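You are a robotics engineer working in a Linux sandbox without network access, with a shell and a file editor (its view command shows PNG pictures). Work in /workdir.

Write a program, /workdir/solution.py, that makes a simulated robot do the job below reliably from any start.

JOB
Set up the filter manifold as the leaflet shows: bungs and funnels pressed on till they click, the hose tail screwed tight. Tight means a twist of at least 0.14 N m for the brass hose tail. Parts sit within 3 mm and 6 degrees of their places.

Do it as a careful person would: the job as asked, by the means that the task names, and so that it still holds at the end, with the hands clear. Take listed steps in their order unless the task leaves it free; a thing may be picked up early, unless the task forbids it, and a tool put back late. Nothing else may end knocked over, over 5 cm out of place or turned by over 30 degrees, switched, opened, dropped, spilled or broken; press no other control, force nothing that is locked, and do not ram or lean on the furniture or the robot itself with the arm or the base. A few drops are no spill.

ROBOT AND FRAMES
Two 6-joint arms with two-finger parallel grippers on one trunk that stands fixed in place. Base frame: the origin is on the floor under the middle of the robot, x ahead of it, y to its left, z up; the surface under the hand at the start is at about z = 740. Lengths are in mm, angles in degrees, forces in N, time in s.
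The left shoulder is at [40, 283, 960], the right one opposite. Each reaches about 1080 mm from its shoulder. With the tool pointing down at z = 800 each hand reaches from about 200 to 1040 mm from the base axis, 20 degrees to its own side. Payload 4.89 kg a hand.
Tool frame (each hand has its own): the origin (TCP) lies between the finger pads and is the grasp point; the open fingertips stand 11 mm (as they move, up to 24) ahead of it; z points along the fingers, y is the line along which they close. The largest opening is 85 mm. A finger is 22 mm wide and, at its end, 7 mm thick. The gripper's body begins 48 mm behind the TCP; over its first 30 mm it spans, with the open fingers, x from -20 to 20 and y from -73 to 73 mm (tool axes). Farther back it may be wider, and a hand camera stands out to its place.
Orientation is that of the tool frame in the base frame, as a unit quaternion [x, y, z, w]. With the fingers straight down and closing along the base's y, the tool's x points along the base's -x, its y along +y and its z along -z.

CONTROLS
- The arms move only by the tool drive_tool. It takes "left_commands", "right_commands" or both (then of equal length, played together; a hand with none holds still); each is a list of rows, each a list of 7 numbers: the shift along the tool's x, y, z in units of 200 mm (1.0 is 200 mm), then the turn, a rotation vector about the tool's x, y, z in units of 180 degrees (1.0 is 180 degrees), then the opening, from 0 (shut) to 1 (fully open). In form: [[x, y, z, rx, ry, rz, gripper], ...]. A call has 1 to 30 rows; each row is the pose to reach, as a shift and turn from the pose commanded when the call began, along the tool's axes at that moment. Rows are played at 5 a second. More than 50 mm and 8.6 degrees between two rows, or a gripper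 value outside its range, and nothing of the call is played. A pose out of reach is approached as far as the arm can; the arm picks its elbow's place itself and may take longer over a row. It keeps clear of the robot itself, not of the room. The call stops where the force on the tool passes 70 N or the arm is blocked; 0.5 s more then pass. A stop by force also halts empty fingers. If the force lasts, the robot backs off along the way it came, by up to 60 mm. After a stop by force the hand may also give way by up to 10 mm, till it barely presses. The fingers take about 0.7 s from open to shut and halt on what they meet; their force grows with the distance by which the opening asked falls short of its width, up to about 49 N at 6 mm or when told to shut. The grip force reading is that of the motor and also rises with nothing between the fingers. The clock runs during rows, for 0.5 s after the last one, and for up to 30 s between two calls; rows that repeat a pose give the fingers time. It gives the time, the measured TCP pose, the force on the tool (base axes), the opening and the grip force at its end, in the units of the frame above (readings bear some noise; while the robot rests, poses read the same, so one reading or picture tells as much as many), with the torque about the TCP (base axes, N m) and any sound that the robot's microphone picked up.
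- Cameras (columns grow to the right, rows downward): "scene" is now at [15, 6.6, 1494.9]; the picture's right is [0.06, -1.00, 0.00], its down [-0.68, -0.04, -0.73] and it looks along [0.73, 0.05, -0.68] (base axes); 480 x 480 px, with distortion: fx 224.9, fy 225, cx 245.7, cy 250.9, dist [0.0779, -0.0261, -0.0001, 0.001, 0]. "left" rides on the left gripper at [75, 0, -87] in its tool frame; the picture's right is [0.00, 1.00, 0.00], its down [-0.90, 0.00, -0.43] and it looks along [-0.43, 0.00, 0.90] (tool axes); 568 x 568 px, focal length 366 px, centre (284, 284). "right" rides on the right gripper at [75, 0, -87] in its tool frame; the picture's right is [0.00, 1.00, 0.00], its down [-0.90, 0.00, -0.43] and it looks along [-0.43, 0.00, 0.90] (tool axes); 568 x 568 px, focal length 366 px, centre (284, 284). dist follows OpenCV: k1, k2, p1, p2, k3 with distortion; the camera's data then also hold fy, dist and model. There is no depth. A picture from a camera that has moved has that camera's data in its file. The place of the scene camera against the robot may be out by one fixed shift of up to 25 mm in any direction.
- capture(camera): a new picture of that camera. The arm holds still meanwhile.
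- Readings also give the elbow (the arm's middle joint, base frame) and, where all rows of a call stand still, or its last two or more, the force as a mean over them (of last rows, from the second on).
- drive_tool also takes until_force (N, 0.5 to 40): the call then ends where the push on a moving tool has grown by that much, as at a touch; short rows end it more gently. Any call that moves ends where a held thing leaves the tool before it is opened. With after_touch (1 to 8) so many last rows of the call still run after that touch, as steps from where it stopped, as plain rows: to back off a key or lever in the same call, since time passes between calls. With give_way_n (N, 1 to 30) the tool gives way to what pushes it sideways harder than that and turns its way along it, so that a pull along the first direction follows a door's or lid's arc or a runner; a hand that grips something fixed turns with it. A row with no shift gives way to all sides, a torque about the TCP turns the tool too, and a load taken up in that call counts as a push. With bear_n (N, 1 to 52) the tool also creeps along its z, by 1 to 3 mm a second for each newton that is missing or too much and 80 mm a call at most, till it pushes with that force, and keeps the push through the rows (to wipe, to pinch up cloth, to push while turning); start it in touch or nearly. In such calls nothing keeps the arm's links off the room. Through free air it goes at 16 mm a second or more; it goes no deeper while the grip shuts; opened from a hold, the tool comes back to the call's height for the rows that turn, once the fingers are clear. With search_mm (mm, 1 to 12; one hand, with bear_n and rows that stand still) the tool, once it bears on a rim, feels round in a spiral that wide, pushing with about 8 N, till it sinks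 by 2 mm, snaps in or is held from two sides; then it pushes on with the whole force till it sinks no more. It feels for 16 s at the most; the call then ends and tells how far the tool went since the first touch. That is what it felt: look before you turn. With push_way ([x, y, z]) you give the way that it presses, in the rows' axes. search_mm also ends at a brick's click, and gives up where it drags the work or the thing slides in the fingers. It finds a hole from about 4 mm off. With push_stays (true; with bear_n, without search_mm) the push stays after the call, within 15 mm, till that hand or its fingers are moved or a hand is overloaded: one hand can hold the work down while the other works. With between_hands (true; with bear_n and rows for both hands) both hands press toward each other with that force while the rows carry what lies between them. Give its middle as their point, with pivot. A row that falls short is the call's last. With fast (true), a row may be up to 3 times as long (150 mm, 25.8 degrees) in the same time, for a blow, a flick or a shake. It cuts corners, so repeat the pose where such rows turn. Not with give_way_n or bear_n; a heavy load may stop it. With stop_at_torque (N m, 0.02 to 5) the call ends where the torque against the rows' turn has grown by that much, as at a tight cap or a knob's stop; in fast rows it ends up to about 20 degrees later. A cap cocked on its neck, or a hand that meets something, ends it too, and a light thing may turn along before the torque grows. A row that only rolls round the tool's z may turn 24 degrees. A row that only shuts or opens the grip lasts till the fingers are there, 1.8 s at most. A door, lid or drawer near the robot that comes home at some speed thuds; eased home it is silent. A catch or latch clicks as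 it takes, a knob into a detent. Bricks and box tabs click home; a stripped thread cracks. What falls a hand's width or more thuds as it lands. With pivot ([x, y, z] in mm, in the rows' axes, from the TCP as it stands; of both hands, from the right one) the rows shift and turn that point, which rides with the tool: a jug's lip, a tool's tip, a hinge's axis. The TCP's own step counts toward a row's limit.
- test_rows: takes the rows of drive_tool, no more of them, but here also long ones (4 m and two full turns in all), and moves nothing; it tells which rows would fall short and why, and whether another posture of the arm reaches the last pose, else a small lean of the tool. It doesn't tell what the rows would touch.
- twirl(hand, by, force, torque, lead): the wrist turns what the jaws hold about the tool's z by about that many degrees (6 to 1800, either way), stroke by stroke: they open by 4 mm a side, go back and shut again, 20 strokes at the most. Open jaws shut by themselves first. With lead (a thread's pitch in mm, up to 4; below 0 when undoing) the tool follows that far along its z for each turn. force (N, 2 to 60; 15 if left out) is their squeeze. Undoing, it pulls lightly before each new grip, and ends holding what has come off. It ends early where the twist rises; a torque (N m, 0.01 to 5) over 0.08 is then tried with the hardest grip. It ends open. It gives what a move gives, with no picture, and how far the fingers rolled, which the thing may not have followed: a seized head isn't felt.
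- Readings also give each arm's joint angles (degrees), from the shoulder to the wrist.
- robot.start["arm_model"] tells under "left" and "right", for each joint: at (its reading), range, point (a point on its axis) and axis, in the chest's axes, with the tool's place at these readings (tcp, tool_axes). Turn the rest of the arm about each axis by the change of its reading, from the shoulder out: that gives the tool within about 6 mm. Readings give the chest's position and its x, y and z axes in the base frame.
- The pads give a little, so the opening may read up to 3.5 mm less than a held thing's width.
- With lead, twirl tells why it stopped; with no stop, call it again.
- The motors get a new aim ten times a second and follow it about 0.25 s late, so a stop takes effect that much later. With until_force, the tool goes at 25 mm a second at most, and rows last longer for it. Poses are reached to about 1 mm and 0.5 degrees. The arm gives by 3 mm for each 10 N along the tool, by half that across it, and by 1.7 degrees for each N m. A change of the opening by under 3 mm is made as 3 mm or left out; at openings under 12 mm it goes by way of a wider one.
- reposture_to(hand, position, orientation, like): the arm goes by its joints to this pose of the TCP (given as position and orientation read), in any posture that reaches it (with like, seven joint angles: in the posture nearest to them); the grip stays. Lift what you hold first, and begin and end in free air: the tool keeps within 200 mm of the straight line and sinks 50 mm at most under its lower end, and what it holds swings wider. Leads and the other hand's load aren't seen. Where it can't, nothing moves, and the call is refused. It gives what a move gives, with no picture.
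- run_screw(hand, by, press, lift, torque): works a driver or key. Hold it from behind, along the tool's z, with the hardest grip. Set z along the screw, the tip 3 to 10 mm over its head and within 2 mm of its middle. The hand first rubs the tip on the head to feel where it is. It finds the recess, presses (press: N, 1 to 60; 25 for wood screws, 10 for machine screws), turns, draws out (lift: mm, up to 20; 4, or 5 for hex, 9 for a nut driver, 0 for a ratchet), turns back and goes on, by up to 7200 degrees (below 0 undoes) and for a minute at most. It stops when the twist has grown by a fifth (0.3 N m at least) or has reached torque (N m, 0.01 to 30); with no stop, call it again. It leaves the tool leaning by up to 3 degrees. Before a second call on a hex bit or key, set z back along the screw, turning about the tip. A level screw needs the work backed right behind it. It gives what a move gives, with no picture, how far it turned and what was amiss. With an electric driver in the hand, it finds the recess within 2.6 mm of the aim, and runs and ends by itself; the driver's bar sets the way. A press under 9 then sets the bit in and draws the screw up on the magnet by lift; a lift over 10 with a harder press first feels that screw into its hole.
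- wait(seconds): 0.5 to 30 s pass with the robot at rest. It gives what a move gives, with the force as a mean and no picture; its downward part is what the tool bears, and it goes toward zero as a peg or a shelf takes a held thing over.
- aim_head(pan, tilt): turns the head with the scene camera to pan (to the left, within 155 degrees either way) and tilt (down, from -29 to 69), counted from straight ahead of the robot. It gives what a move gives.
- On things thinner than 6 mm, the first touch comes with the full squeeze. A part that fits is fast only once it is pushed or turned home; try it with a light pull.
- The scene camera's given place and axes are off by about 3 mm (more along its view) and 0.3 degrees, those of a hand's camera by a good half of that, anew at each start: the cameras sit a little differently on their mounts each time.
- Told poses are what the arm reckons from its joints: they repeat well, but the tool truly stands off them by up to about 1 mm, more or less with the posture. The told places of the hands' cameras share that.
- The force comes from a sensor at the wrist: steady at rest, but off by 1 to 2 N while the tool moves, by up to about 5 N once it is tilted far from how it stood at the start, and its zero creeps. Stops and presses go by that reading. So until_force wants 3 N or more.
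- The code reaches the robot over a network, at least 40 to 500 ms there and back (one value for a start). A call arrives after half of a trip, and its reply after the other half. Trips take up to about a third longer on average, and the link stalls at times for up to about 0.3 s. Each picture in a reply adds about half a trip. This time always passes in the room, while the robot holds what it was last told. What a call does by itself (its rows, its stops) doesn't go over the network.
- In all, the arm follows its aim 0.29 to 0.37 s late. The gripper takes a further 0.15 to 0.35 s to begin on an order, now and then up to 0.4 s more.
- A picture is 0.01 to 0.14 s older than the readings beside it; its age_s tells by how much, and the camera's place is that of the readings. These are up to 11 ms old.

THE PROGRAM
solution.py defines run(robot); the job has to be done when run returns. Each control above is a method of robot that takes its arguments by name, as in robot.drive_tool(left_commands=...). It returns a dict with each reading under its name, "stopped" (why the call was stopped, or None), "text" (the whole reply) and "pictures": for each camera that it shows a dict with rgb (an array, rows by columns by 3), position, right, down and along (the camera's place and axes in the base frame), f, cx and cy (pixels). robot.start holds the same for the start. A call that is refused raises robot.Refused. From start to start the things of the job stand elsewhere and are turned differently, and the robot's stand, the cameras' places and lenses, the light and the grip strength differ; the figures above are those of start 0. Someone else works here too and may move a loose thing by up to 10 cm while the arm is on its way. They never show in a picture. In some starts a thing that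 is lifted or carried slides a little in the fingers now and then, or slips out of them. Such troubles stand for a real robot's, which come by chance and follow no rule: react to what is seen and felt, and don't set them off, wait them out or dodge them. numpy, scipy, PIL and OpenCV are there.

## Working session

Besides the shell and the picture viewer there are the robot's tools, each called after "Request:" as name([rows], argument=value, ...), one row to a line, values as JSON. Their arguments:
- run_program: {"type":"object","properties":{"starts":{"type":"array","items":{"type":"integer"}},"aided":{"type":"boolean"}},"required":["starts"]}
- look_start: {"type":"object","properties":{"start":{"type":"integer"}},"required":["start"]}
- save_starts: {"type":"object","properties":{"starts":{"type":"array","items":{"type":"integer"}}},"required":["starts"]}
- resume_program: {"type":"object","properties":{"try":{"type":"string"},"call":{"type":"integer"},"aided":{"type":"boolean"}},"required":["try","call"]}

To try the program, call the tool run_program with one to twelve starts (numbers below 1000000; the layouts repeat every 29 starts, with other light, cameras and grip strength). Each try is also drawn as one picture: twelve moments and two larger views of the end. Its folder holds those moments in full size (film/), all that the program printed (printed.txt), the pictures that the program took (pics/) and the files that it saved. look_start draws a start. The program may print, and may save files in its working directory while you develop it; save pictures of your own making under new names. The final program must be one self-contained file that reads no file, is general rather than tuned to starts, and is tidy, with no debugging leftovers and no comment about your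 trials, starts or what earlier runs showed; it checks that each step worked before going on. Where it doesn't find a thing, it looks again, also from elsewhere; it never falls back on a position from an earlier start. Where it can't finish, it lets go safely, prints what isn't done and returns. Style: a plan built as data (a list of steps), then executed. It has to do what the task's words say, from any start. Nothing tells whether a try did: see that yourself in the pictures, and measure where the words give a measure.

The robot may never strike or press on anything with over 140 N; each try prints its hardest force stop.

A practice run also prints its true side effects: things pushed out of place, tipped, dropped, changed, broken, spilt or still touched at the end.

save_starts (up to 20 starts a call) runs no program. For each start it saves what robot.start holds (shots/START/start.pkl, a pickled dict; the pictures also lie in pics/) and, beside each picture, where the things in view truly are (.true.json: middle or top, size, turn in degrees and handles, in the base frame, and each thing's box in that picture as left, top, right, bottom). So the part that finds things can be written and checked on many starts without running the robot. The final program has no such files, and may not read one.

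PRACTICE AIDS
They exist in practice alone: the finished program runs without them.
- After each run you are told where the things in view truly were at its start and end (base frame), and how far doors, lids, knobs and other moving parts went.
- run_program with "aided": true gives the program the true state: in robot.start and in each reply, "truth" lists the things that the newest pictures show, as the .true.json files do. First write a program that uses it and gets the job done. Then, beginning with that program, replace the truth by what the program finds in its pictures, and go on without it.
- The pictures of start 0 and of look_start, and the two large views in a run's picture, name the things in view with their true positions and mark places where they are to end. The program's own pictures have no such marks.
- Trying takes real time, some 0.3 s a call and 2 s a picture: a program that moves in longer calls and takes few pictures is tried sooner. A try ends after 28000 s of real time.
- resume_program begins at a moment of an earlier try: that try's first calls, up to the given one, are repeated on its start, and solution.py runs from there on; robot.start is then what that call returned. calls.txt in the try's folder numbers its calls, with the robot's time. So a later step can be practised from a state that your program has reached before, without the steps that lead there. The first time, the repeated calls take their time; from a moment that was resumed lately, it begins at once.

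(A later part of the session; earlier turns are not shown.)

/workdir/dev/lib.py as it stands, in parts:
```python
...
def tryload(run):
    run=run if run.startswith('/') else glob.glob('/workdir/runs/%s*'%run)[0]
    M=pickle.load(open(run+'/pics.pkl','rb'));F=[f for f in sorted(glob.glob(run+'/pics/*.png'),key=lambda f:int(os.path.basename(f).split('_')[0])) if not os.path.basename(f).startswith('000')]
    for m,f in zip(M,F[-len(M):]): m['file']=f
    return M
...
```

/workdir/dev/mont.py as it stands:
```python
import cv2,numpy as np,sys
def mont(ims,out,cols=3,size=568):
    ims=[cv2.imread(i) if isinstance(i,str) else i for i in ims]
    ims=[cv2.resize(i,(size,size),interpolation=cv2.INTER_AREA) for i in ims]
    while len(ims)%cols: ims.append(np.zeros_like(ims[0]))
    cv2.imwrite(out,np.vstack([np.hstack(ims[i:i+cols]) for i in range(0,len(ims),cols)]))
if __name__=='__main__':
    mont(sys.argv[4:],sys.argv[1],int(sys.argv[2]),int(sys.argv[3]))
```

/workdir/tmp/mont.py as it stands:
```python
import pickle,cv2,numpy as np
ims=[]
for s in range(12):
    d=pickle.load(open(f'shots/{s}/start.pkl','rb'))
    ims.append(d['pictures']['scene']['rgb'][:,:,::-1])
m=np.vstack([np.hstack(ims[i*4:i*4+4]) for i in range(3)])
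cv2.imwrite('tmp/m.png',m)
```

```bash
cd /workdir && grep -n "cannot be set down" runs/022_*/log.txt | head -20; awk '$1>=445 && $1<=460' runs/022_start86/log.txt | cut -c1-230
```

```text
runs/022_start81/log.txt:712: 494  947.8 !!!!! Trouble the support disc cannot be set down as planned
runs/022_start86/log.txt:671: 458  916.5 !!!!! Trouble the support disc cannot be set down as planned
runs/022_start86/log.txt:737: 503  995.7 !!!!! Trouble the support disc cannot be set down as planned
runs/022_start86/log.txt:803: 548 1078.8 !!!!! Trouble the support disc cannot be set down as planned
runs/022_start86/log.txt:869: 593 1160.5 !!!!! Trouble the support disc cannot be set down as planned
runs/022_start86/log.txt:935: 638 1244.1 !!!!! Trouble the support disc cannot be set down as planned
runs/022_start86/log.txt:936: 638 1244.1 XXXXX gave up the support disc cannot be set down as planned
runs/022_start91/log.txt:631: 460  952.7 !!!!! Trouble the support disc cannot be set down as planned
runs/022_start91/log.txt:781: 564 1151.1 !!!!! Trouble the support disc cannot be set down as planned
runs/022_start91/log.txt:845: 608 1238.4 !!!!! Trouble the support disc cannot be set down as planned
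runs/022_start92/log.txt:687: 513 1097.2 !!!!! Trouble the support disc cannot be set down as planned
runs/022_start95/log.txt:529: 360  724.6 !!!!! Trouble the support disc cannot be set down as planned
 445  891.3    l feel<lower<insert 4 {'until_force': 7} [853.6 175.9 881.8 -10.   -0.4  -0.3] F [-0.8, 0.2, 1.3] o 40.8 g 62.3 the force on the tool changed by as much 
 445  891.3       lowered: off [-0.4 -0.1 -0.9  0.1  0.1 -0.2]
 446  893.1    l set_opening<withdraw<carry 3  [853.6 175.9 881.8 -10.   -0.4  -0.3] F [-0.9, -0.3, 0.1] o 64.5 g 0.0  
 447  894.2    l withdraw<carry 2  [854.1 175.7 951.2 -10.   -0.4  -0.3] F [-0.9, -0.7, -0.7] o 64.5 g 0.1  
 448  894.2    l PICTURE 166 check
 448  894.2       manifold True sup 0.58 n 1263 ch [ 0.2  0.1  0.   0.   0.  -0. ] ERR [-1.1 -0.7] -0.0
 448  894.2       seated True sup 0.96 n 0 ch [-0.9  0.4  0.4  0.   0.   0.3] support disc True ERR [-0.1 -1.4 -0.5] tilt 0.0 true 0
 448  894.2 ===== support disc 105.0
 448  894.2 --- pick support disc [762.2 189.6 745.5] [ 0.  0. -1.] left 6.2 [756.1 196.8 763.8 130.   32.1 -38.3] [680.2 315.  766.2  -0.   51.    0. ] False
 449  902.7    l move<travel<approach 22  [721.2 238.1 850.6 130.3  32.2 -38.1] F [-0.4, 0.4, -0.4] o 64.5 g 0.0  
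 450  903.8    l move<travel<approach 2  [721.1 238.1 809.8 130.2  32.1 -38.1] F [-0.1, 1.0, 0.1] o 64.5 g 0.0  
 451  903.8    l PICTURE 167 approach<carry
 451  903.8       confirm support disc [760.7 188.  745.5] True sup 0.76 n 0 ch [-0.   0.  -0.1  0.   0.   0. ] ERR [-1.3  0.   0.5] tilt 180.0 true 180
 452  908.1    l feel<approach<carry 15 {'until_force': 8} [754.1 195.3 763.8 130.2  32.1 -38.1] F [-0.5, 0.8, 0.1] o 64.5 g 0.0  
 453  908.1    l PICTURE 168 pick<carry
 453  908.1       confirm support disc [760.6 188.4 745.5] True sup 0.84 n 0 ch [-0.1  0.4  0.2  0.   0.   0. ] ERR [-1.4  0.4  0.5] tilt 180.0 true 180
 454  910.3    l set_opening<pick<carry 3  [754.1 195.4 763.8 130.2  32.1 -38.1] F [-0.6, 0.4, 0.1] o 41.3 g 62.6  
 455  910.3    l PICTURE 169 pick<carry
 455  910.3       note sup 0.83 n 127 ch [-0.2 -0.4  0.1 -0.1 -0.1  0. ] at [-8.2  0.4 19.6] ERR [-1.9 -0.3  0.6] tilt 179.9 true 180
 456  911.7    l move<pick<carry 2  [754.4 195.6 808.4 130.2  32.  -38.1] F [-0.2, 0.5, -0.9] o 41.3 g 63.4  
 457  916.5    l move<travel<stage 19  [680.  314.7 811.3   0.1  51.1  -0.1] F [-0.3, 0.7, -1.0] o 41.3 g 63.4  
 458  916.5    l PICTURE 170 stage<carry
 458  916.5       load sup 0.67 n 0 ch [ 1.4 -0.6  0.   0.   0.   8.4] True ERR [ 0.1 -0.5  1.2] tilt 87.6 true 79
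 458  916.5 !!!!! Trouble the support disc cannot be set down as planned
 458  916.5 +++ recover
 459  921.4    l move<travel<free_hand 14  [703.6 320.6 837.8  59.8 -20.1 -34.5] F [-0.4, -0.6, 1.0] o 41.3 g 63.2  
 459  921.4       lower to [703.1 320.7 767.   60.  -20.  -34.6]
 460  922.7    l move<lower<set_down 3  [702.8 320.7 818.2  59.9 -20.1 -34.5] F [-0.2, -0.4, 1.1] o 41.3 g 62.9  
```

```bash
cd /workdir && grep -n -E "=====|!!!!!|#####|--- pick|\+\+\+|thud|heard" runs/022_start92/log.txt | cut -c1-200 | head -120; ls runs/022_start92
```

```text
33:  31   64.0 ===== hose tail 185.4
34:  31   64.0 --- pick hose tail [ 644.  -208.9  751.4] [ 0.9 -0.5  0. ] right 31 [ 666.6 -220.6  765.9  -26.9  -39.8   20.8] [637.5 107.8 785.4  30.   39.   22.5] False
46:  40   96.5    r move<travel<stage 5  [ 654.  -188.7  846.6  -20.4  -28.2   22.1] F [-0.4, -1.7, 0.1] o 24.8 g 0.0  {'heard': 'thud'}
47:  40   96.5 ##### DROP hose tail 2 22 [ 654.  -188.7  846.6]
48:  41   97.9    r move<travel<stage 2  [ 653.8 -188.7  846.9  -20.5  -28.2   22.3] F [0.0, -1.9, 0.3] o 24.8 g 0.0  {'heard': 'thud'}
49:  41   97.9 !!!!! Trouble the part has left the fingers
50:  41   97.9 +++ recover
113: 101  216.1 --- pick hose tail [ 641.4 -198.3  760. ] [0. 0. 1.] right 7 [ 641.4 -198.3  766.3  -16.3    0.    -0. ] [ 734.4 -142.1  814.3   60.9    0.     0. ] True
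125: 109  239.5 ##### DROP hose tail 13 20 [ 734.8 -241.9  846.4]
127: 110  240.8 !!!!! Trouble the part has left the fingers
128: 110  240.8 +++ recover
191: 170  357.4 --- pick hose tail [ 724.3 -246.7  760. ] [0. 0. 1.] right 7 [ 724.3 -246.7  766.3   -6.4    0.    -0. ] [ 734.4 -142.   814.3   60.9    0.     0. ] True
218: 186  464.3 ===== bung -105.0
219: 186  464.3 --- pick bung [584.3 162.4 753. ] [0. 0. 1.] right 19 [583.2 161.4 776.5  40.    3.8   3.2] [727.5 147.7 842.5  30.9   4.3   2.6] True
251: 210  509.1    r push<press 4  [729.7 147.4 856.4  30.6   0.2   0.1] F [-4.6, -3.4, 34.7] o 12.1 g 0.6  {'heard': 'snap'}
259: 215  514.8 ===== bung 0.0
260: 215  514.8 --- pick bung [530.9  87.6 753. ] [0. 0. 1.] right 19 [530.9  87.6 775.6  40.    0.    0. ] [731.1  42.7 841.6  20.8   0.    0. ] True
290: 237  555.1    r push<press 4  [730.8  42.4 856.2  20.7   0.3   0.2] F [-4.9, -3.4, 36.3] o 12.4 g 0.4  {'heard': 'snap'}
297: 241  559.6 ===== bung 105.0
298: 241  559.6 --- pick bung [628.1  24.3 753. ] [0. 0. 1.] right 19 [628.1  24.3 775.6  30.    0.    0. ] [732.5 -62.3 841.6  20.8   0.    0. ] True
328: 263  598.7    r push<press 3  [732.4 -62.2 856.2  20.7   0.3   0.1] F [-6.1, -2.5, 46.5] o 12.1 g 0.6  {'heard': 'snap'}
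335: 267  602.8 ===== filter base -105.0
336: 267  602.8 --- pick filter base [725.8 471.7 765. ] [0. 0. 1.] left 37 [725.8 471.7 786.3  20.    0.    0. ] [729.4 148.1 854.3  -9.1   0.   -0. ] True
363: 283  641.0 ===== filter base 0.0
364: 283  641.0 --- pick filter base [579.9 313.1 765. ] [0. 0. 1.] left 37 [579.9 313.1 786.3  -0.    0.    0. ] [734.   43.2 854.3 -18.8   0.   -0. ] True
389: 297  668.3 ===== filter base 105.0
390: 297  668.3 --- pick filter base [856.7  37.6 765. ] [0. 0. 1.] left 37 [856.   38.  786.3 -30.    4.3  -2.5] [734.6 -61.1 854.3 -28.9   4.4  -2.4] True
402: 305  684.2 ##### DROP filter base 5 13 [821.  -11.3 900.3]
404: 306  685.6 !!!!! Trouble the part has left the fingers
405: 306  685.6 +++ recover
479: 371  802.8 --- pick filter base [819.1 -10.9 765. ] [0. 0. 1.] right 37 [819.1 -10.9 786.3  20.    0.    0. ] [735.4 -60.8 854.3  21.    0.    0. ] True
504: 385  834.7 ===== support disc -105.0
505: 385  834.7 --- pick support disc [666.3 345.4 776.5] [0. 0. 1.] left 8.5 [666.3 345.4 797.4  10.    0.    0. ] [729.3 147.7 878.4  -9.1   0.   -0. ] True
531: 400  867.8 ===== support disc 0.0
532: 400  867.8 --- pick support disc [742.5 345.6 776.5] [0. 0. 1.] left 8.5 [742.5 345.6 797.4  -0.    0.    0. ] [733.8  43.3 878.4 -18.9   0.   -0. ] True
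557: 414  896.2 ===== support disc 105.0
558: 414  896.2 --- pick support disc [817.6 345.2 776.5] [0. 0. 1.] left 8.5 [817.6 345.2 797.4  -0.    0.    0. ] [734.9 -61.7 878.4 -28.9   0.   -0. ] True
569: 422  916.2    l move<travel<insert 22  [735.5 -61.5 906.4 -28.7   0.    0.1] F [0.2, -0.4, 0.2] o 56.1 g 0.0  {'heard': 'thud'}
570: 422  916.2 ##### DROP support disc 19 22 [735.5 -61.5 906.4]
572: 423  917.5 !!!!! Trouble the part has left the fingers
573: 423  917.5 +++ recover
648: 488 1042.0 --- pick support disc [795.3  -0.7 745.5] [0. 0. 1.] right 8.5 [796.8  -0.4 766.4  10.   -4.9  -0.9] [736.5 -60.8 878.4  21.   -4.7  -1.8] True
652: 490 1051.6 --- pick support disc [796.1  -1.4 745.5] [ 0.  0. -1.] right 6.2 [787.6  -1.4 764.2  -0.    0.    0. ] [567.  -87.9 764.2  20.    0.    0. ] False
673: 504 1078.4 --- pick support disc [574.4 -84.8 745.5] [-0.  0. -1.] right 6.2 [577.9 -76.1 763.8  67.9 -18.8 -46.3] [611.   51.  766.2  45.   36.1  36.1] False
687: 513 1097.2 !!!!! Trouble the support disc cannot be set down as planned
688: 513 1097.2 +++ recover
770: 583 1231.8 --- pick support disc [625.1  65.8 745.5] [0. 0. 1.] right 8.5 [625.1  65.8 766.4  30.    0.    0. ] [732.8 -62.1 878.4  20.8   0.    0. ] True
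774: 585 1241.9 --- pick support disc [624.8  65.3 745.5] [ 0.  0. -1.] right 6.2 [616.6  60.6 763.8  30.   43.3  25. ] [550.   34.8 766.2  90.   -0.  -51. ] False
788: 595 1261.6 ##### DROP support disc 3 15 [590.3  50.6 809.9]
790: 596 1262.9 !!!!! Trouble the part has left the fingers
791: 596 1262.9 +++ recover
867: 662 1387.3 --- pick support disc [595.4  41.9 745.5] [0. 0. 1.] right 8.5 [595.4  41.9 766.4  30.    0.    0. ] [732.7 -61.8 878.4  20.8   0.    0. ] True
871: 664 1397.7 --- pick support disc [594.7  40.6 745.5] [ 0.  0. -1.] right 6.2 [586.5  35.9 763.8  30.   43.3  25. ] [575.  -65.2 766.2  90.   -0.  -51. ] False
895: 680 1428.7 --- pick support disc [577.4 -48.3 745.5] [0. 0. 1.] right 8.5 [577.4 -48.3 766.4  20.    0.    0. ] [732.7 -61.8 878.4  20.8   0.    0. ] True
920: 694 1455.6 ===== funnel -105.0
921: 694 1455.6 --- pick funnel [ 574.2 -288.4  766.9] [-0. -1.  0.] right 40 [ 574.2 -298.4  771.3  -90.     0.    43.3] [621.4  62.9 784.1  30.   39.   22.5] False
944: 710 1488.6 --- pick funnel [626.2  66.1 774. ] [0. 0. 1.] right 50 [625.8  65.9 795.6  29.8   4.3   2.5] [728.6 147.5 905.6  40.9   3.8   3.3] True
975: 733 1532.2    r push<press 4  [740.4 150.4 939.1  40.9   4.7   2.7] F [-0.2, -1.6, 2.5] o 46.8 g 0.0 the held thing left the tool; the comman {'heard': 'snap'}
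980: 735 1534.5 ===== funnel 0.0
981: 735 1534.5 --- pick funnel [ 999.  -321.8  766.9] [ 0. -1.  0.] right 36 [ 995.3 -333.1  777.9  -81.3   15.7   39.4] [540.1   9.3 785.5  30.   43.3  25. ] False
1006: 752 1572.2 --- pick funnel [550.6  16.1 774. ] [0. 0. 1.] right 50 [550.6  16.1 795.6  29.7   0.    0. ] [730.2  42.8 905.6  30.8   0.    0. ] True
1027: 765 1597.6    r push<carry 4  [731.8  43.8 906.   30.9   0.1   0. ] F [-2.8, -3.1, 22.5] o 55.2 g 47.7  {'heard': 'snap'}
1035: 770 1603.1 ===== funnel 105.0
1036: 770 1603.1 +++ hunt funnel
1098: 830 1744.1 !!!!! Trouble the cameras cannot get a view of a place
1099: 830 1744.1 +++ recover
1173: 896 1880.3 +++ hunt funnel
1262: 979 2140.1 ===== lid -105.0
1263: 979 2140.1 --- pick lid [858.7 -81.7 753. ] [0. 0. 1.] left 18 [856.2 -79.6 776.7 -40.    7.7  -6.4] [726.4 148.8 947.7  -9.2   9.9  -1.6] True
1288: 993 2167.0 ===== lid 0.0
1289: 993 2167.0 --- pick lid [ 870.  -181.7  753. ] [0. 0. 1.] right 18 [ 870.  -181.7  776.2   10.     0.     0. ] [733.4  43.8 947.2  21.    0.    0. ] True
1332:1017 2218.0 ===== lid 0.0
calls.txt
film
film.png
log.txt
pics
pics.pkl
printed.txt
solution.py
```

```bash
cd /workdir && sed -n 920,1036p runs/022_start92/log.txt | cut -c1-220; grep survey runs/022_start92/log.txt | tail -1 | cut -c1-1200; tail -5 runs/022_start92/printed.txt
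```

```text
 694 1455.6 ===== funnel -105.0
 694 1455.6 --- pick funnel [ 574.2 -288.4  766.9] [-0. -1.  0.] right 40 [ 574.2 -298.4  771.3  -90.     0.    43.3] [621.4  62.9 784.1  30.   39.   22.5] False
 695 1462.9    r move<travel<approach 20  [ 574.6 -346.4  820.5  -90.2    0.3   43.4] F [0.0, -1.9, 0.3] o 76.9 g 0.0  
 696 1462.9    r PICTURE 267 approach<carry
 696 1462.9       confirm funnel [ 573.6 -289.1  766.9] True sup 0.72 n 0 ch [0. 0. 0. 0. 0. 0.] ERR [-0.4 -1.1 -0.1] tilt 88.3 true 88
 697 1467.4    r feel<approach<carry 14 {'until_force': 8} [ 572.8 -299.   771.7  -89.6   -0.2   43.5] F [0.2, -2.0, 0.5] o 76.9 g 0.0  
 698 1467.4    r PICTURE 268 pick<carry
 698 1467.4       confirm funnel [ 573.4 -289.4  766.9] True sup 0.68 n 0 ch [-0.2 -0.2  0.4  0.   0.   0.1] ERR [-0.6 -1.4 -0.1] tilt 88.3 true 88
 699 1470.2    r set_opening<pick<carry 3  [ 572.8 -299.2  771.9  -89.6   -0.2   43.5] F [0.0, -1.8, 0.5] o 54.2 g 46.9  
 700 1470.2    r PICTURE 269 pick<carry
 700 1470.2       note sup 0.62 n 318 ch [-0.3  0.6  0.4  0.3 -0.  -1. ] at [ 0.2 -0.4  6.3] ERR [-0.5 -0.7  0.3] tilt 88.6 true 88
 701 1472.0    r move<pick<carry 2  [ 572.9 -299.   817.2  -89.6   -0.2   43.5] F [0.2, -1.4, -0.4] o 54.2 g 47.3  
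 702 1477.2    r move<travel<stage 18  [620.8  63.  828.2  29.8  38.9  22.5] F [-0.4, 0.8, -0.6] o 54.2 g 47.5  
 703 1477.2    r PICTURE 270 stage<carry
 703 1477.2       load sup 0.70 n 0 ch [-1.1 -0.1 -0.8  0.   0.   0.2] True ERR [-0.5 -1.1 -0.2] tilt 1.7 true 1
 703 1477.2       lower to [622.1  63.3 785.4  30.6  39.8  21.7]
 704 1479.9    r move<lower<set_down 3  [621.6  63.6 797.7  30.7  39.8  21.5] F [-0.7, 0.8, -0.3] o 54.2 g 46.7  
 705 1481.7    r feel<lower<set_down 5 {'until_force': 4} [622.   63.6 785.5  30.6  39.7  21.5] F [-0.1, 1.2, 0.6] o 54.2 g 47.1 the force on the tool changed by as much 
 705 1481.7       lowered: off [-0.1  0.3  0.1  0.  -0.1 -0.2]
 706 1483.8    r set_opening<withdraw<set_down 3  [622.   63.6 785.5  30.6  39.7  21.5] F [-0.3, 1.1, 0.0] o 76.0 g 0.1  
 707 1485.1    r withdraw<set_down<stage 2  [579.2  39.4 834.1  30.5  39.9  21.5] F [-0.1, 1.0, -0.7] o 76.0 g 0.1  
 708 1485.1    r PICTURE 271 set_down<stage<carry
 709 1488.6    r move<travel<view 9  [679.2  64.8 930.9   0.2 -14.7   0.1] F [0.1, -1.6, -1.1] o 84.9 g 0.2  
 710 1488.6    r PICTURE 272 view<set_down<stage
 710 1488.6 --- pick funnel [626.2  66.1 774. ] [0. 0. 1.] right 50 [625.8  65.9 795.6  29.8   4.3   2.5] [728.6 147.5 905.6  40.9   3.8   3.3] True
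 711 1492.0    r move<travel<approach 5  [620.   62.6 866.2  29.9   3.9   2.6] F [0.3, -0.7, 0.0] o 76.9 g 0.1  
 712 1492.0    r PICTURE 273 approach<carry
 712 1492.0       confirm funnel [625.5  65.5 774. ] True sup 0.69 n 0 ch [-0.  -0.   0.2  0.   0.   0. ] ERR [-0.5 -0.5  0. ] tilt 0.0 true 0
 713 1497.1    r feel<approach<carry 16 {'until_force': 8} [625.   65.3 795.   29.9   4.4   2.5] F [0.4, -0.9, -0.7] o 76.9 g 0.0  
 714 1497.1    r PICTURE 274 pick<carry
 714 1497.1       confirm funnel [625.5  65.4 774. ] True sup 0.72 n 0 ch [ 0.1 -0.1  0.5  0.   0.   0. ] ERR [-0.5 -0.6  0. ] tilt 0.0 true 0
 715 1499.9    r set_opening<pick<carry 3  [624.9  65.2 795.4  29.9   4.4   2.5] F [0.5, -0.9, -0.7] o 55.2 g 47.7  
 716 1499.9    r PICTURE 275 pick<carry
 716 1499.9       note sup 0.69 n 456 ch [ 0.3 -0.3  0.5  0.2  0.1  0. ] at [-0.3 -0.5  4.9] ERR [-0.2 -0.8  0.5] tilt 0.3 true 0
 717 1501.7    r move<pick<carry 2  [624.9  65.2 840.5  29.9   4.4   2.5] F [0.7, -1.0, -1.4] o 55.2 g 46.9  
 718 1505.9    r move<travel<insert 14  [728.7 147.4 941.3  40.9   3.7   3.6] F [-0.2, -1.1, -1.6] o 55.2 g 47.3  
 719 1505.9    r PICTURE 276 insert<carry
 719 1505.9       load sup 0.71 n 0 ch [ 0.  -0.1 -0.7  0.   0.   0.1] True ERR [ 0.5 -1.3  1.4] tilt 0.6 true 0
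 719 1505.9       manifold True sup 0.53 n 710 ch [ 0.2 -0.3  0.   0.   0.  -0.1] ERR [ 0.2 -0.8] -0.2
 719 1505.9       seat sup 0.59 n 167 ch [-0.1  0.4  0.   0.   0.   0. ]
 719 1505.9       lower to [728.4 147.8 904.9  41.    4.    3.1]
 720 1508.6    r move<lower<insert 3  [728.3 147.6 922.7  41.    4.1   3. ] F [0.3, -1.2, -0.9] o 55.2 g 47.0  
 721 1510.7    r feel<lower<insert 6 {'until_force': 7} [728.6 147.5 906.5  41.    4.1   3.1] F [0.1, -1.1, 0.3] o 55.2 g 47.2 the force on the tool changed by as much 
 721 1510.7       lowered: off [ 0.2 -0.3  1.6  0.1  0.1  0.1]
 722 1512.4    r push<carry 4  [728.8 147.6 906.4  41.    4.2   3.3] F [-0.8, -1.5, 10.0] o 55.2 g 47.4  
 723 1513.7    r push<carry 2  [728.9 147.8 906.4  41.    4.3   3.3] F [-1.5, -2.2, 13.3] o 55.2 g 47.1  
 724 1515.5    r push<carry 4  [728.9 148.4 906.5  41.    4.7   3.6] F [-1.0, -3.0, 24.0] o 55.2 g 47.9  
 725 1516.6    r relax<push<carry 1  [728.8 148.1 906.7  41.    4.5   3.5] F [0.7, 0.0, 5.4] o 55.2 g 47.1  
 726 1517.7    r relax<push<carry 1  [728.4 148.  906.8  40.9   4.3   3.2] F [0.8, -0.9, 2.6] o 55.2 g 46.9  
 727 1519.8    r set_opening<withdraw<carry 3  [727.4 147.9 904.7  40.9   3.8   3.1] F [0.3, -0.9, -0.3] o 77.5 g 0.0  
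 728 1521.1    r withdraw<carry 2  [723.7 143.6 975.1  40.9   3.9   3.3] F [0.3, -0.8, -0.7] o 77.5 g 0.1  
 729 1522.9    r move<travel<press 1  [735.6 153.6 964.7  40.9   3.8   3.1] F [0.2, -1.1, -1.0] o 46.8 g 0.1  
 730 1525.2    r feel<press 7 {'until_force': 5} [736.4 153.7 941.7  40.9   3.8   3.1] F [-0.1, -0.8, 0.8] o 46.8 g 0.0 the force on the tool changed by as much 
 731 1528.0    r push<press 5  [737.7 152.2 940.5  40.9   4.6   2.8] F [2.8, -4.0, 14.7] o 45.0 g 3.4  
 732 1529.6    r push<press 3  [738.7 152.1 940.3  41.    4.6   3. ] F [1.9, -4.6, 21.4] o 45.3 g 6.1  
 733 1532.2    r push<press 4  [740.4 150.4 939.1  40.9   4.7   2.7] F [-0.2, -1.6, 2.5] o 46.8 g 0.0 the held thing left the tool; the comman {'heard': 'snap'}
 734 1534.5    r move<press 4  [ 735.1  147.2 1016.8   41.     4.8    2.6] F [0.1, -0.6, -1.0] o 85.2 g 0.1  
 735 1534.5    r PICTURE 277 check
 735 1534.5       manifold True sup 0.58 n 754 ch [-0.7  0.4  0.   0.   0.   0. ] ERR [-0.5 -0.5] -0.2
 735 1534.5       seated True sup 0.67 n 0 ch [-0.1  0.3  0.6  0.   0.   0.5] funnel True ERR [-0.3 -1.2 -0. ] tilt 0.0 true 0
 735 1534.5 ===== funnel 0.0
 735 1534.5 --- pick funnel [ 999.  -321.8  766.9] [ 0. -1.  0.] right 36 [ 995.3 -333.1  777.9  -81.3   15.7   39.4] [540.1   9.3 785.5  30.   43.3  25. ] False
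 736 1542.0    r move<travel<approach 22  [ 976.4 -377.   827.1  -81.6   15.7   39.4] F [0.0, -0.9, 0.3] o 76.3 g 0.2  
 737 1542.0    r PICTURE 278 approach<carry
 737 1542.0       confirm support disc [1146.6 -357.7  747.4] False sup 0.11 n 0 ch [ 1.7 -0.   0.   0.   0.   0.5] ERR [ 413.6 -295.7 -110.6] tilt 22.0 true 0
 737 1542.0       confirm funnel [ 998.6 -323.1  766.9] True sup 0.70 n 0 ch [-0.  -0.   0.1  0.   0.   0. ] ERR [-0.4 -1.1 -0.1] tilt 88.3 true 88
 738 1546.5    r feel<approach<carry 14 {'until_force': 8} [ 994.9 -333.8  777.6  -81.5   16.    39.4] F [0.0, -1.2, 0.4] o 76.3 g 0.0  
 739 1546.5    r PICTURE 279 pick<carry
 739 1546.5       confirm funnel [ 998.3 -323.1  766.9] True sup 0.71 n 0 ch [-0.3 -0.   0.5  0.   0.   0.1] ERR [-0.7 -1.1 -0.1] tilt 88.3 true 88
 740 1549.8    r set_opening<pick<carry 3  [ 994.9 -334.   778.   -81.5   16.1   39.5] F [0.1, -0.8, 0.4] o 54.2 g 47.0  
 741 1549.8    r PICTURE 280 pick<carry
 741 1549.8       note sup 0.69 n 291 ch [-1.1  0.4  0.3  0.2 -0.  -0.5] at [ 0.4 -0.9 14.3] ERR [-1.4 -0.8  0.3] tilt 88.5 true 88
 742 1551.6    r move<pick<carry 2  [ 994.8 -334.   822.5  -81.5   16.    39.4] F [-0.1, -0.9, -0.8] o 54.2 g 46.4  
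 743 1557.5    r move<travel<stage 22  [ 539.9 -132.1  824.8   29.9   43.3   25.3] F [-0.2, 0.9, -0.9] o 54.2 g 47.4  
 744 1559.4    r move<travel<stage 5  [539.6   9.7 831.3  29.9  43.4  25.1] F [-0.8, 1.0, -0.6] o 54.2 g 46.8  
 745 1559.4    r PICTURE 281 stage<carry
 745 1559.4       load sup 0.66 n 0 ch [-1.  -0.4 -0.7  0.   0.   0.3] True ERR [ 0.4 -1.7  0.8] tilt 0.6 true 1
 745 1559.4       lower to [540.2  10.5 785.5  30.2  43.3  24.6]
 746 1562.5    r move<lower<set_down 3  [539.9  10.4 797.1  30.2  43.3  24.8] F [-0.2, 1.2, -0.7] o 54.2 g 46.7  
 747 1564.4    r feel<lower<set_down 5 {'until_force': 4} [541.3  10.7 786.1  30.3  43.3  24.3] F [-0.1, 1.4, 0.3] o 54.2 g 46.5 the force on the tool changed by as much 
 747 1564.4       lowered: off [ 1.1  0.2  0.6  0.1 -0.  -0.3]
 748 1566.5    r set_opening<withdraw<set_down 3  [541.3  10.7 786.1  30.3  43.3  24.3] F [-0.7, 1.1, -0.2] o 76.9 g 0.1  
 749 1567.8    r withdraw<set_down<stage 2  [493.9 -16.3 831.2  30.3  43.4  24.4] F [0.2, 1.5, -0.4] o 76.9 g 0.0  
 750 1567.8    r PICTURE 282 set_down<stage<carry
 751 1572.2    r move<travel<view 10  [605.2  15.  930.4  -0.1 -15.1   0. ] F [0.2, -1.2, -1.3] o 85.2 g 0.1  
 752 1572.2    r PICTURE 283 view<set_down<stage
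 752 1572.2 --- pick funnel [550.6  16.1 774. ] [0. 0. 1.] right 50 [550.6  16.1 795.6  29.7   0.    0. ] [730.2  42.8 905.6  30.8   0.    0. ] True
 753 1575.2    r move<travel<approach 5  [550.7  15.5 866.1  29.9   0.    0. ] F [0.4, -1.3, -0.6] o 77.2 g 0.2  
 754 1575.2    r PICTURE 284 approach<carry
 754 1575.2       confirm funnel [550.6  15.9 774. ] True sup 0.66 n 0 ch [-0.   0.   0.2  0.   0.   0. ] ERR [-0.4 -1.1  0. ] tilt 0.0 true 0
 755 1579.9    r feel<approach<carry 15 {'until_force': 8} [550.9  16.3 795.6  29.8  -0.1  -0. ] F [0.4, -0.7, -0.9] o 77.2 g 0.0  
 756 1579.9    r PICTURE 285 pick<carry
 756 1579.9       confirm funnel [550.4  15.7 774. ] True sup 0.68 n 0 ch [-0.2 -0.2  0.4  0.   0.   0. ] ERR [-0.6 -1.3  0. ] tilt 0.0 true 0
 757 1583.2    r set_opening<pick<carry 3  [550.8  16.3 795.7  29.8  -0.1  -0. ] F [0.3, -0.8, -0.8] o 55.2 g 47.3  
 758 1583.2    r PICTURE 286 pick<carry
 758 1583.2       note sup 0.68 n 462 ch [ 0.2 -0.2  0.3  0.1  0.1  0. ] at [ 0.6 -0.3  5.4] ERR [-0.6 -1.2  0.3] tilt 0.1 true 0
 759 1585.1    r move<pick<carry 2  [550.2  16.  840.9  29.8  -0.1  -0. ] F [0.4, -1.2, -1.7] o 55.2 g 47.8  
 760 1589.4    r move<travel<insert 15  [730.1  42.6 940.5  30.9   0.    0.3] F [-0.1, -0.9, -1.4] o 55.2 g 47.5  
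 761 1589.4    r PICTURE 287 insert<carry
 761 1589.4       load sup 0.72 n 0 ch [ 0.5  0.1 -0.2  0.   0.   0.1] True ERR [-0.2 -0.8  1.1] tilt 0.4 true 0
 761 1589.4       manifold True sup 0.59 n 1071 ch [ 0.7 -0.1  0.   0.   0.   0. ] ERR [ 0.1 -0.6] -0.1
 761 1589.4       seat sup 0.51 n 133 ch [ 0.2 -0.1  0.   0.   0.   0. ]
 761 1589.4       lower to [731.4  43.2 905.4  30.8  -0.1  -0.2]
 762 1592.0    r move<lower<insert 3  [731.5  42.8 923.2  30.9   0.1  -0.3] F [0.1, -1.1, -1.5] o 55.2 g 46.8  
 763 1594.1    r feel<lower<insert 6 {'until_force': 7} [731.3  44.  907.3  30.9   0.1  -0.2] F [0.3, -1.4, 0.4] o 55.2 g 47.3 the force on the tool changed by as much 
 763 1594.1       lowered: off [-0.1  0.8  1.9  0.   0.1 -0.1]
 764 1595.8    r push<carry 4  [731.5  44.  907.1  30.9   0.1  -0.1] F [-1.4, -2.5, 10.1] o 55.2 g 46.9  
 765 1597.6    r push<carry 4  [731.8  43.8 906.   30.9   0.1   0. ] F [-2.8, -3.1, 22.5] o 55.2 g 47.7  {'heard': 'snap'}
 766 1598.7    r relax<push<carry 1  [731.1  43.2 905.8  30.9   0.1   0. ] F [2.2, 0.1, 3.4] o 55.2 g 47.9  
 767 1599.9    r relax<push<carry 1  [731.3  43.4 905.8  30.9  -0.2  -0.1] F [0.6, -0.5, 1.4] o 55.2 g 47.4  
 768 1601.8    r set_opening<withdraw<carry 3  [730.7  43.2 905.7  30.9  -0.2  -0.1] F [0.4, -0.8, -1.2] o 77.5 g 0.1  
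 769 1603.1    r withdraw<carry 2  [730.8  43.1 975.8  30.9  -0.2  -0.1] F [0.3, -0.9, -1.1] o 77.5 g 0.1  
 770 1603.1    r PICTURE 288 check
 770 1603.1       manifold True sup 0.62 n 1396 ch [-0.1  0.2  0.   0.   0.   0.1] ERR [ 0.  -0.4] -0.1
 770 1603.1       seated True sup 0.72 n 0 ch [ 0.  -0.   0.4  0.   0.   0.1] funnel True ERR [-0.2 -1.1 -0. ] tilt 0.0 true 0
 770 1603.1 ===== funnel 105.0
 770 1603.1 +++ hunt funnel
  31   64.0    l PICTURE 13 view<survey
The filter manifold is set up.
calls 1019 pics 395 real 2477 cpu 394 ['DROP tail', 'DROP tail', 'DROP base', 'DROP disc', '513:the support disc cannot be set down as p', 'DROP disc', '830:the cameras cannot get a view of a place', 'GAVE UP funnel no funnel is to be seen']
```

View /workdir/runs/022_start92/film.png

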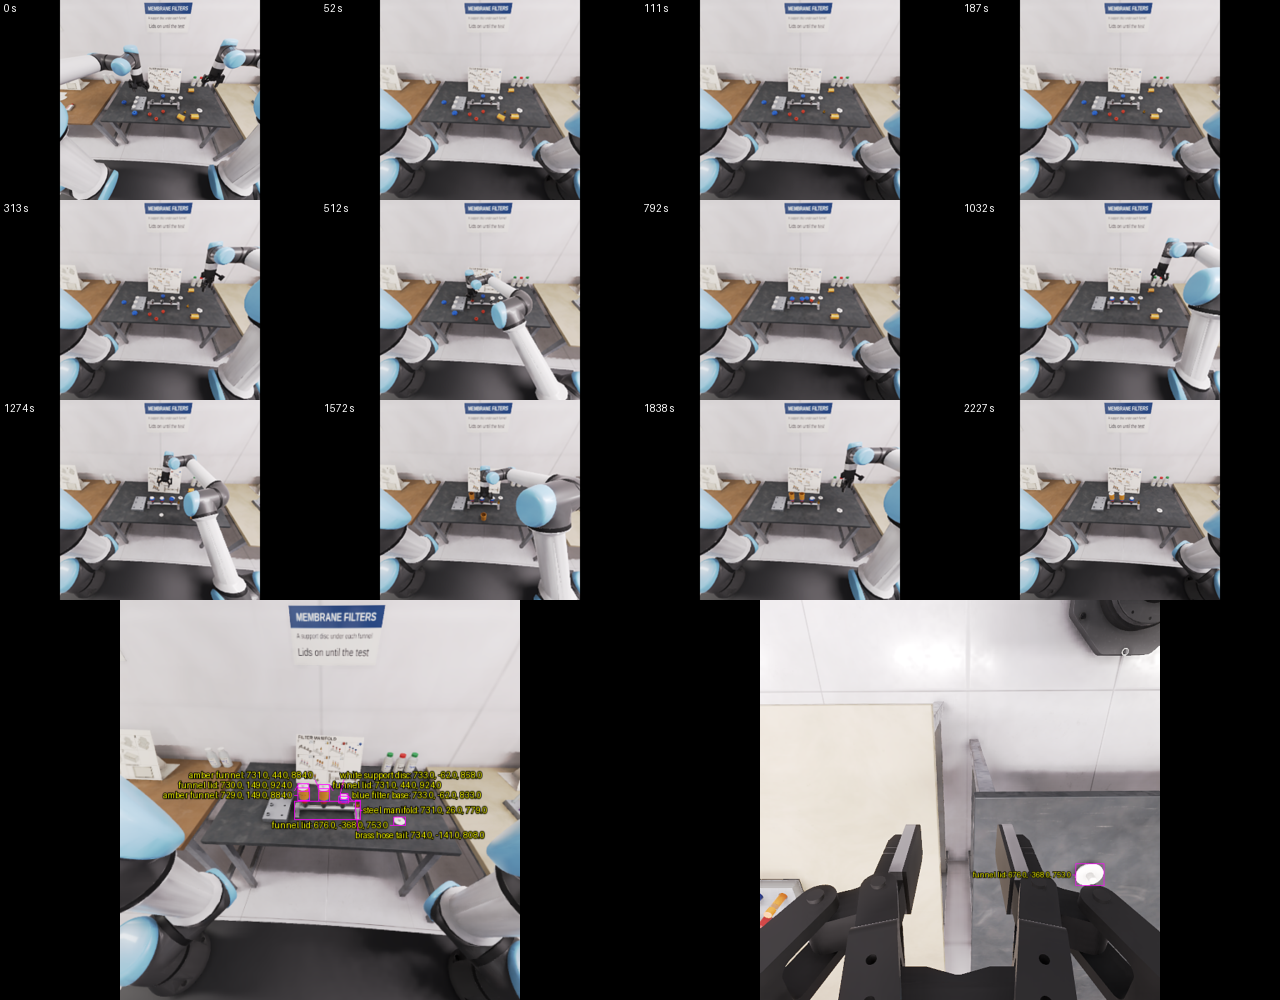

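```bash
cd /workdir && sed -n 30,62p runs/022_start92/log.txt | cut -c1-700; cd dev; python -c "
from lib import *
M=tryload('022_start92')
for i,m in enumerate(M[:26]):
    print(i,m['n'],m['who'],[(t['name'][:6],np.round(t['centre']).tolist(),t['tilt'],t['yaw']) for t in m['truth'] if 'amber' in t['name'] or 'brass' in t['name']])
"
```

```text
  30   64.0    l move<travel<view 13  [731.1  98.7 985.7  90.   -0.2 -15. ] F [0.2, 0.3, 0.3] o 85.2 g 0.0  
  31   64.0    l PICTURE 13 view<survey
  31   64.0       confirm hose tail [1016.6  707.1  749.5] False sup 0.23 n 0 ch [-1.3 -2.9 -0.   0.   0.   6.3] 
  31   64.0 ===== hose tail 185.4
  31   64.0 --- pick hose tail [ 644.  -208.9  751.4] [ 0.9 -0.5  0. ] right 31 [ 666.6 -220.6  765.9  -26.9  -39.8   20.8] [637.5 107.8 785.4  30.   39.   22.5] False
  32   79.9    l move<travel<park 15  [ 379.7  639.5 1079.9    0.1    0.3   -0.1] F [-0.1, 0.1, 0.6] o 85.2 g 0.0  
  33   83.6    r move<travel<approach 13  [ 710.6 -244.2  813.9  -27.   -39.8   20.7] F [-0.2, -1.7, 0.0] o 33.2 g 0.0  
  34   83.6    r PICTURE 14 approach<carry
  34   83.6       confirm hose tail [ 641.9 -210.3  751.4] True sup 0.64 n 0 ch [-0.  -0.  -0.   0.   0.   0.1] 
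  35   88.7    r feel<approach<carry 15 {'until_force': 8} [ 664.8 -223.1  766.3  -28.7  -39.1   21.9] F [-0.2, -1.7, 0.3] o 33.2 g 0.0  
  36   88.7    r PICTURE 15 pick<carry
  36   88.7       confirm hose tail [ 641.7 -210.7  751.4] True sup 0.61 n 0 ch [-0.2 -0.4 -0.   0.   0.   0.9] 
  37   91.9    r set_opening<pick<carry 3  [ 664.8 -223.1  766.3  -28.7  -39.1   21.9] F [-0.5, -1.9, 0.3] o 11.2 g 47.7  
  38   91.9    r PICTURE 16 pick<carry
  38   91.9       note sup 0.52 n 163 ch [-0.2 -0.2 -0.  -0.   0.2 -0.3] at [ 0.4 -0.3 21.3] 
  39   93.6    r move<pick<carry 2  [ 664.8 -223.1  811.9  -28.7  -39.1   21.9] F [-0.2, -1.7, -0.9] o 11.2 g 47.5  
  40   96.5    r move<travel<stage 5  [ 654.  -188.7  846.6  -20.4  -28.2   22.1] F [-0.4, -1.7, 0.1] o 24.8 g 0.0  {'heard': 'thud'}
  40   96.5 ##### DROP hose tail 2 22 [ 654.  -188.7  846.6]
  41   97.9    r move<travel<stage 2  [ 653.8 -188.7  846.9  -20.5  -28.2   22.3] F [0.0, -1.9, 0.3] o 24.8 g 0.0  {'heard': 'thud'}
  41   97.9 !!!!! Trouble the part has left the fingers
  41   97.9 +++ recover
  42   99.8    r set_opening<withdraw<free_hand 3  [ 653.8 -188.7  846.8  -20.5  -28.2   22.3] F [-0.2, -1.6, 0.1] o 33.5 g 0.0  
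  43  101.1    r withdraw<free_hand<recover 2  [ 685.4 -214.   903.6  -20.5  -28.1   22.2] F [-0.2, -1.5, -0.3] o 33.5 g 0.0  
  44  103.0    r move<travel<view 5  [ 710.7 -188.4 1016.2   -0.3  -14.7    0.2] F [-0.3, -1.0, -0.4] o 84.9 g 0.0  
  45  103.0    r PICTURE 17 view<recover
  46  105.9    r move<travel<view 3  [ 790.1 -142.7  924.4    0.1  -15.1    0.1] F [-0.2, -0.6, -0.4] o 84.9 g 0.0  
  47  105.9    r PICTURE 18 view<review<recover
  47  105.9       manifold True sup 0.58 n 385 ch [-1.5 -0.5  0.   0.   0.  -0.2] ERR [-0.2  0. ] -0.1
  47  105.9       seated False sup 0.27 n 0 ch [ 2.9 -0.7  4.8  0.   0.  11.7] hose tail False 
  48  111.3    r move<travel<park 15  [ 379.9 -640.2 1080.3    0.2    0.2    0.3] F [0.2, -0.1, -0.1] o 84.9 g 0.0  
  49  113.9    l move<travel<view 8  [ 707.8  499.  1065.1   -0.2  -15.3    0. ] F [-0.1, -0.1, 0.0] o 85.2 g 0.1  
  50  113.9    l PICTURE 19 view<overview<recover
  51  116.5    l move<travel<view 5  [ 891.4  500.3 1069.3   -0.1   -0.3    0. ] F [-0.4, 0.0, 0.1] o 85.2 g 0.1  
0 3 view<overview<locate_manifold [('amber ', [574.0, -288.0, 767.0], 88, 90.0), ('amber ', [999.0, -322.0, 767.0], 88, 91.0), ('amber ', [556.0, -157.0, 767.0], 88, 55.0)]
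1 5 view<overview<locate_manifold [('amber ', [574.0, -288.0, 767.0], 88, 90.0), ('amber ', [999.0, -322.0, 767.0], 88, 91.0), ('amber ', [556.0, -157.0, 767.0], 88, 55.0)]
2 7 view<overview<locate_manifold [('amber ', [574.0, -288.0, 767.0], 88, 90.0), ('amber ', [999.0, -322.0, 767.0], 88, 91.0), ('amber ', [556.0, -157.0, 767.0], 88, 55.0)]
3 9 view<overview<locate_manifold [('amber ', [574.0, -288.0, 767.0], 88, 90.0), ('amber ', [999.0, -322.0, 767.0], 88, 91.0), ('amber ', [556.0, -157.0, 767.0], 88, 55.0)]
4 12 view<overview<locate_manifold [('amber ', [574.0, -288.0, 767.0], 88, 90.0), ('amber ', [999.0, -322.0, 767.0], 88, 91.0), ('amber ', [556.0, -157.0, 767.0], 88, 55.0)]
5 14 view<overview<locate_manifold [('amber ', [574.0, -288.0, 767.0], 88, 90.0), ('amber ', [999.0, -322.0, 767.0], 88, 91.0), ('amber ', [556.0, -157.0, 767.0], 88, 55.0)]
6 16 view<overview<locate_manifold [('amber ', [574.0, -288.0, 767.0], 88, 90.0), ('amber ', [999.0, -322.0, 767.0], 88, 91.0), ('amber ', [556.0, -157.0, 767.0], 88, 55.0)]
7 18 view<overview<locate_manifold [('amber ', [574.0, -288.0, 767.0], 88, 90.0), ('amber ', [999.0, -322.0, 767.0], 88, 91.0), ('amber ', [556.0, -157.0, 767.0], 88, 55.0)]
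8 20 view<survey [('amber ', [574.0, -288.0, 767.0], 88, 90.0), ('amber ', [999.0, -322.0, 767.0], 88, 91.0), ('amber ', [556.0, -157.0, 767.0], 88, 55.0)]
9 22 view<survey [('amber ', [574.0, -288.0, 767.0], 88, 90.0), ('amber ', [999.0, -322.0, 767.0], 88, 91.0), ('amber ', [556.0, -157.0, 767.0], 88, 55.0)]
10 24 view<survey [('amber ', [574.0, -288.0, 767.0], 88, 90.0), ('amber ', [999.0, -322.0, 767.0], 88, 91.0), ('amber ', [556.0, -157.0, 767.0], 88, 55.0)]
11 27 view<survey [('amber ', [574.0, -288.0, 767.0], 88, 90.0), ('amber ', [999.0, -322.0, 767.0], 88, 91.0), ('amber ', [556.0, -157.0, 767.0], 88, 55.0)]
12 29 view<survey [('amber ', [574.0, -288.0, 767.0], 88, 90.0), ('amber ', [999.0, -322.0, 767.0], 88, 91.0), ('amber ', [556.0, -157.0, 767.0], 88, 55.0)]
13 31 view<survey [('amber ', [574.0, -288.0, 767.0], 88, 90.0), ('amber ', [999.0, -322.0, 767.0], 88, 91.0), ('amber ', [556.0, -157.0, 767.0], 88, 55.0)]
14 34 approach<carry [('amber ', [574.0, -288.0, 767.0], 88, 90.0), ('amber ', [999.0, -322.0, 767.0], 88, 91.0), ('amber ', [556.0, -157.0, 767.0], 88, 55.0)]
15 36 pick<carry [('amber ', [574.0, -288.0, 767.0], 88, 90.0), ('amber ', [999.0, -322.0, 767.0], 88, 91.0), ('amber ', [556.0, -157.0, 767.0], 88, 55.0)]
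16 38 pick<carry [('amber ', [574.0, -288.0, 767.0], 88, 90.0), ('amber ', [999.0, -322.0, 767.0], 88, 91.0), ('amber ', [556.0, -157.0, 767.0], 88, 55.0)]
17 45 view<recover [('amber ', [574.0, -288.0, 767.0], 88, 90.0), ('amber ', [999.0, -322.0, 767.0], 88, 91.0), ('amber ', [-80.0, -290.0, 27.0], 88, -84.0)]
18 47 view<review<recover [('amber ', [574.0, -288.0, 767.0], 88, 90.0), ('amber ', [999.0, -322.0, 767.0], 88, 91.0), ('amber ', [-80.0, -290.0, 27.0], 88, -84.0)]
19 50 view<overview<recover [('amber ', [574.0, -288.0, 767.0], 88, 90.0), ('amber ', [999.0, -322.0, 767.0], 88, 91.0), ('amber ', [-80.0, -290.0, 27.0], 88, -84.0)]
20 52 view<overview<recover [('amber ', [574.0, -288.0, 767.0], 88, 90.0), ('amber ', [999.0, -322.0, 767.0], 88, 91.0), ('amber ', [-80.0, -290.0, 27.0], 88, -84.0)]
21 54 view<overview<recover [('amber ', [574.0, -288.0, 767.0], 88, 90.0), ('amber ', [999.0, -322.0, 767.0], 88, 91.0), ('amber ', [-80.0, -290.0, 27.0], 88, -84.0)]
22 56 view<overview<recover [('amber ', [574.0, -288.0, 767.0], 88, 90.0), ('amber ', [999.0, -322.0, 767.0], 88, 91.0), ('amber ', [-80.0, -290.0, 27.0], 88, -84.0)]
23 59 view<overview<recover [('amber ', [574.0, -288.0, 767.0], 88, 90.0), ('amber ', [999.0, -322.0, 767.0], 88, 91.0), ('amber ', [-80.0, -290.0, 27.0], 88, -84.0)]
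24 61 view<overview<recover [('amber ', [574.0, -288.0, 767.0], 88, 90.0), ('amber ', [999.0, -322.0, 767.0], 88, 91.0), ('amber ', [-80.0, -290.0, 27.0], 88, -84.0)]
25 63 view<overview<recover [('amber ', [574.0, -288.0, 767.0], 88, 90.0), ('amber ', [999.0, -322.0, 767.0], 88, 91.0), ('amber ', [-80.0, -290.0, 27.0], 88, -84.0)]
```

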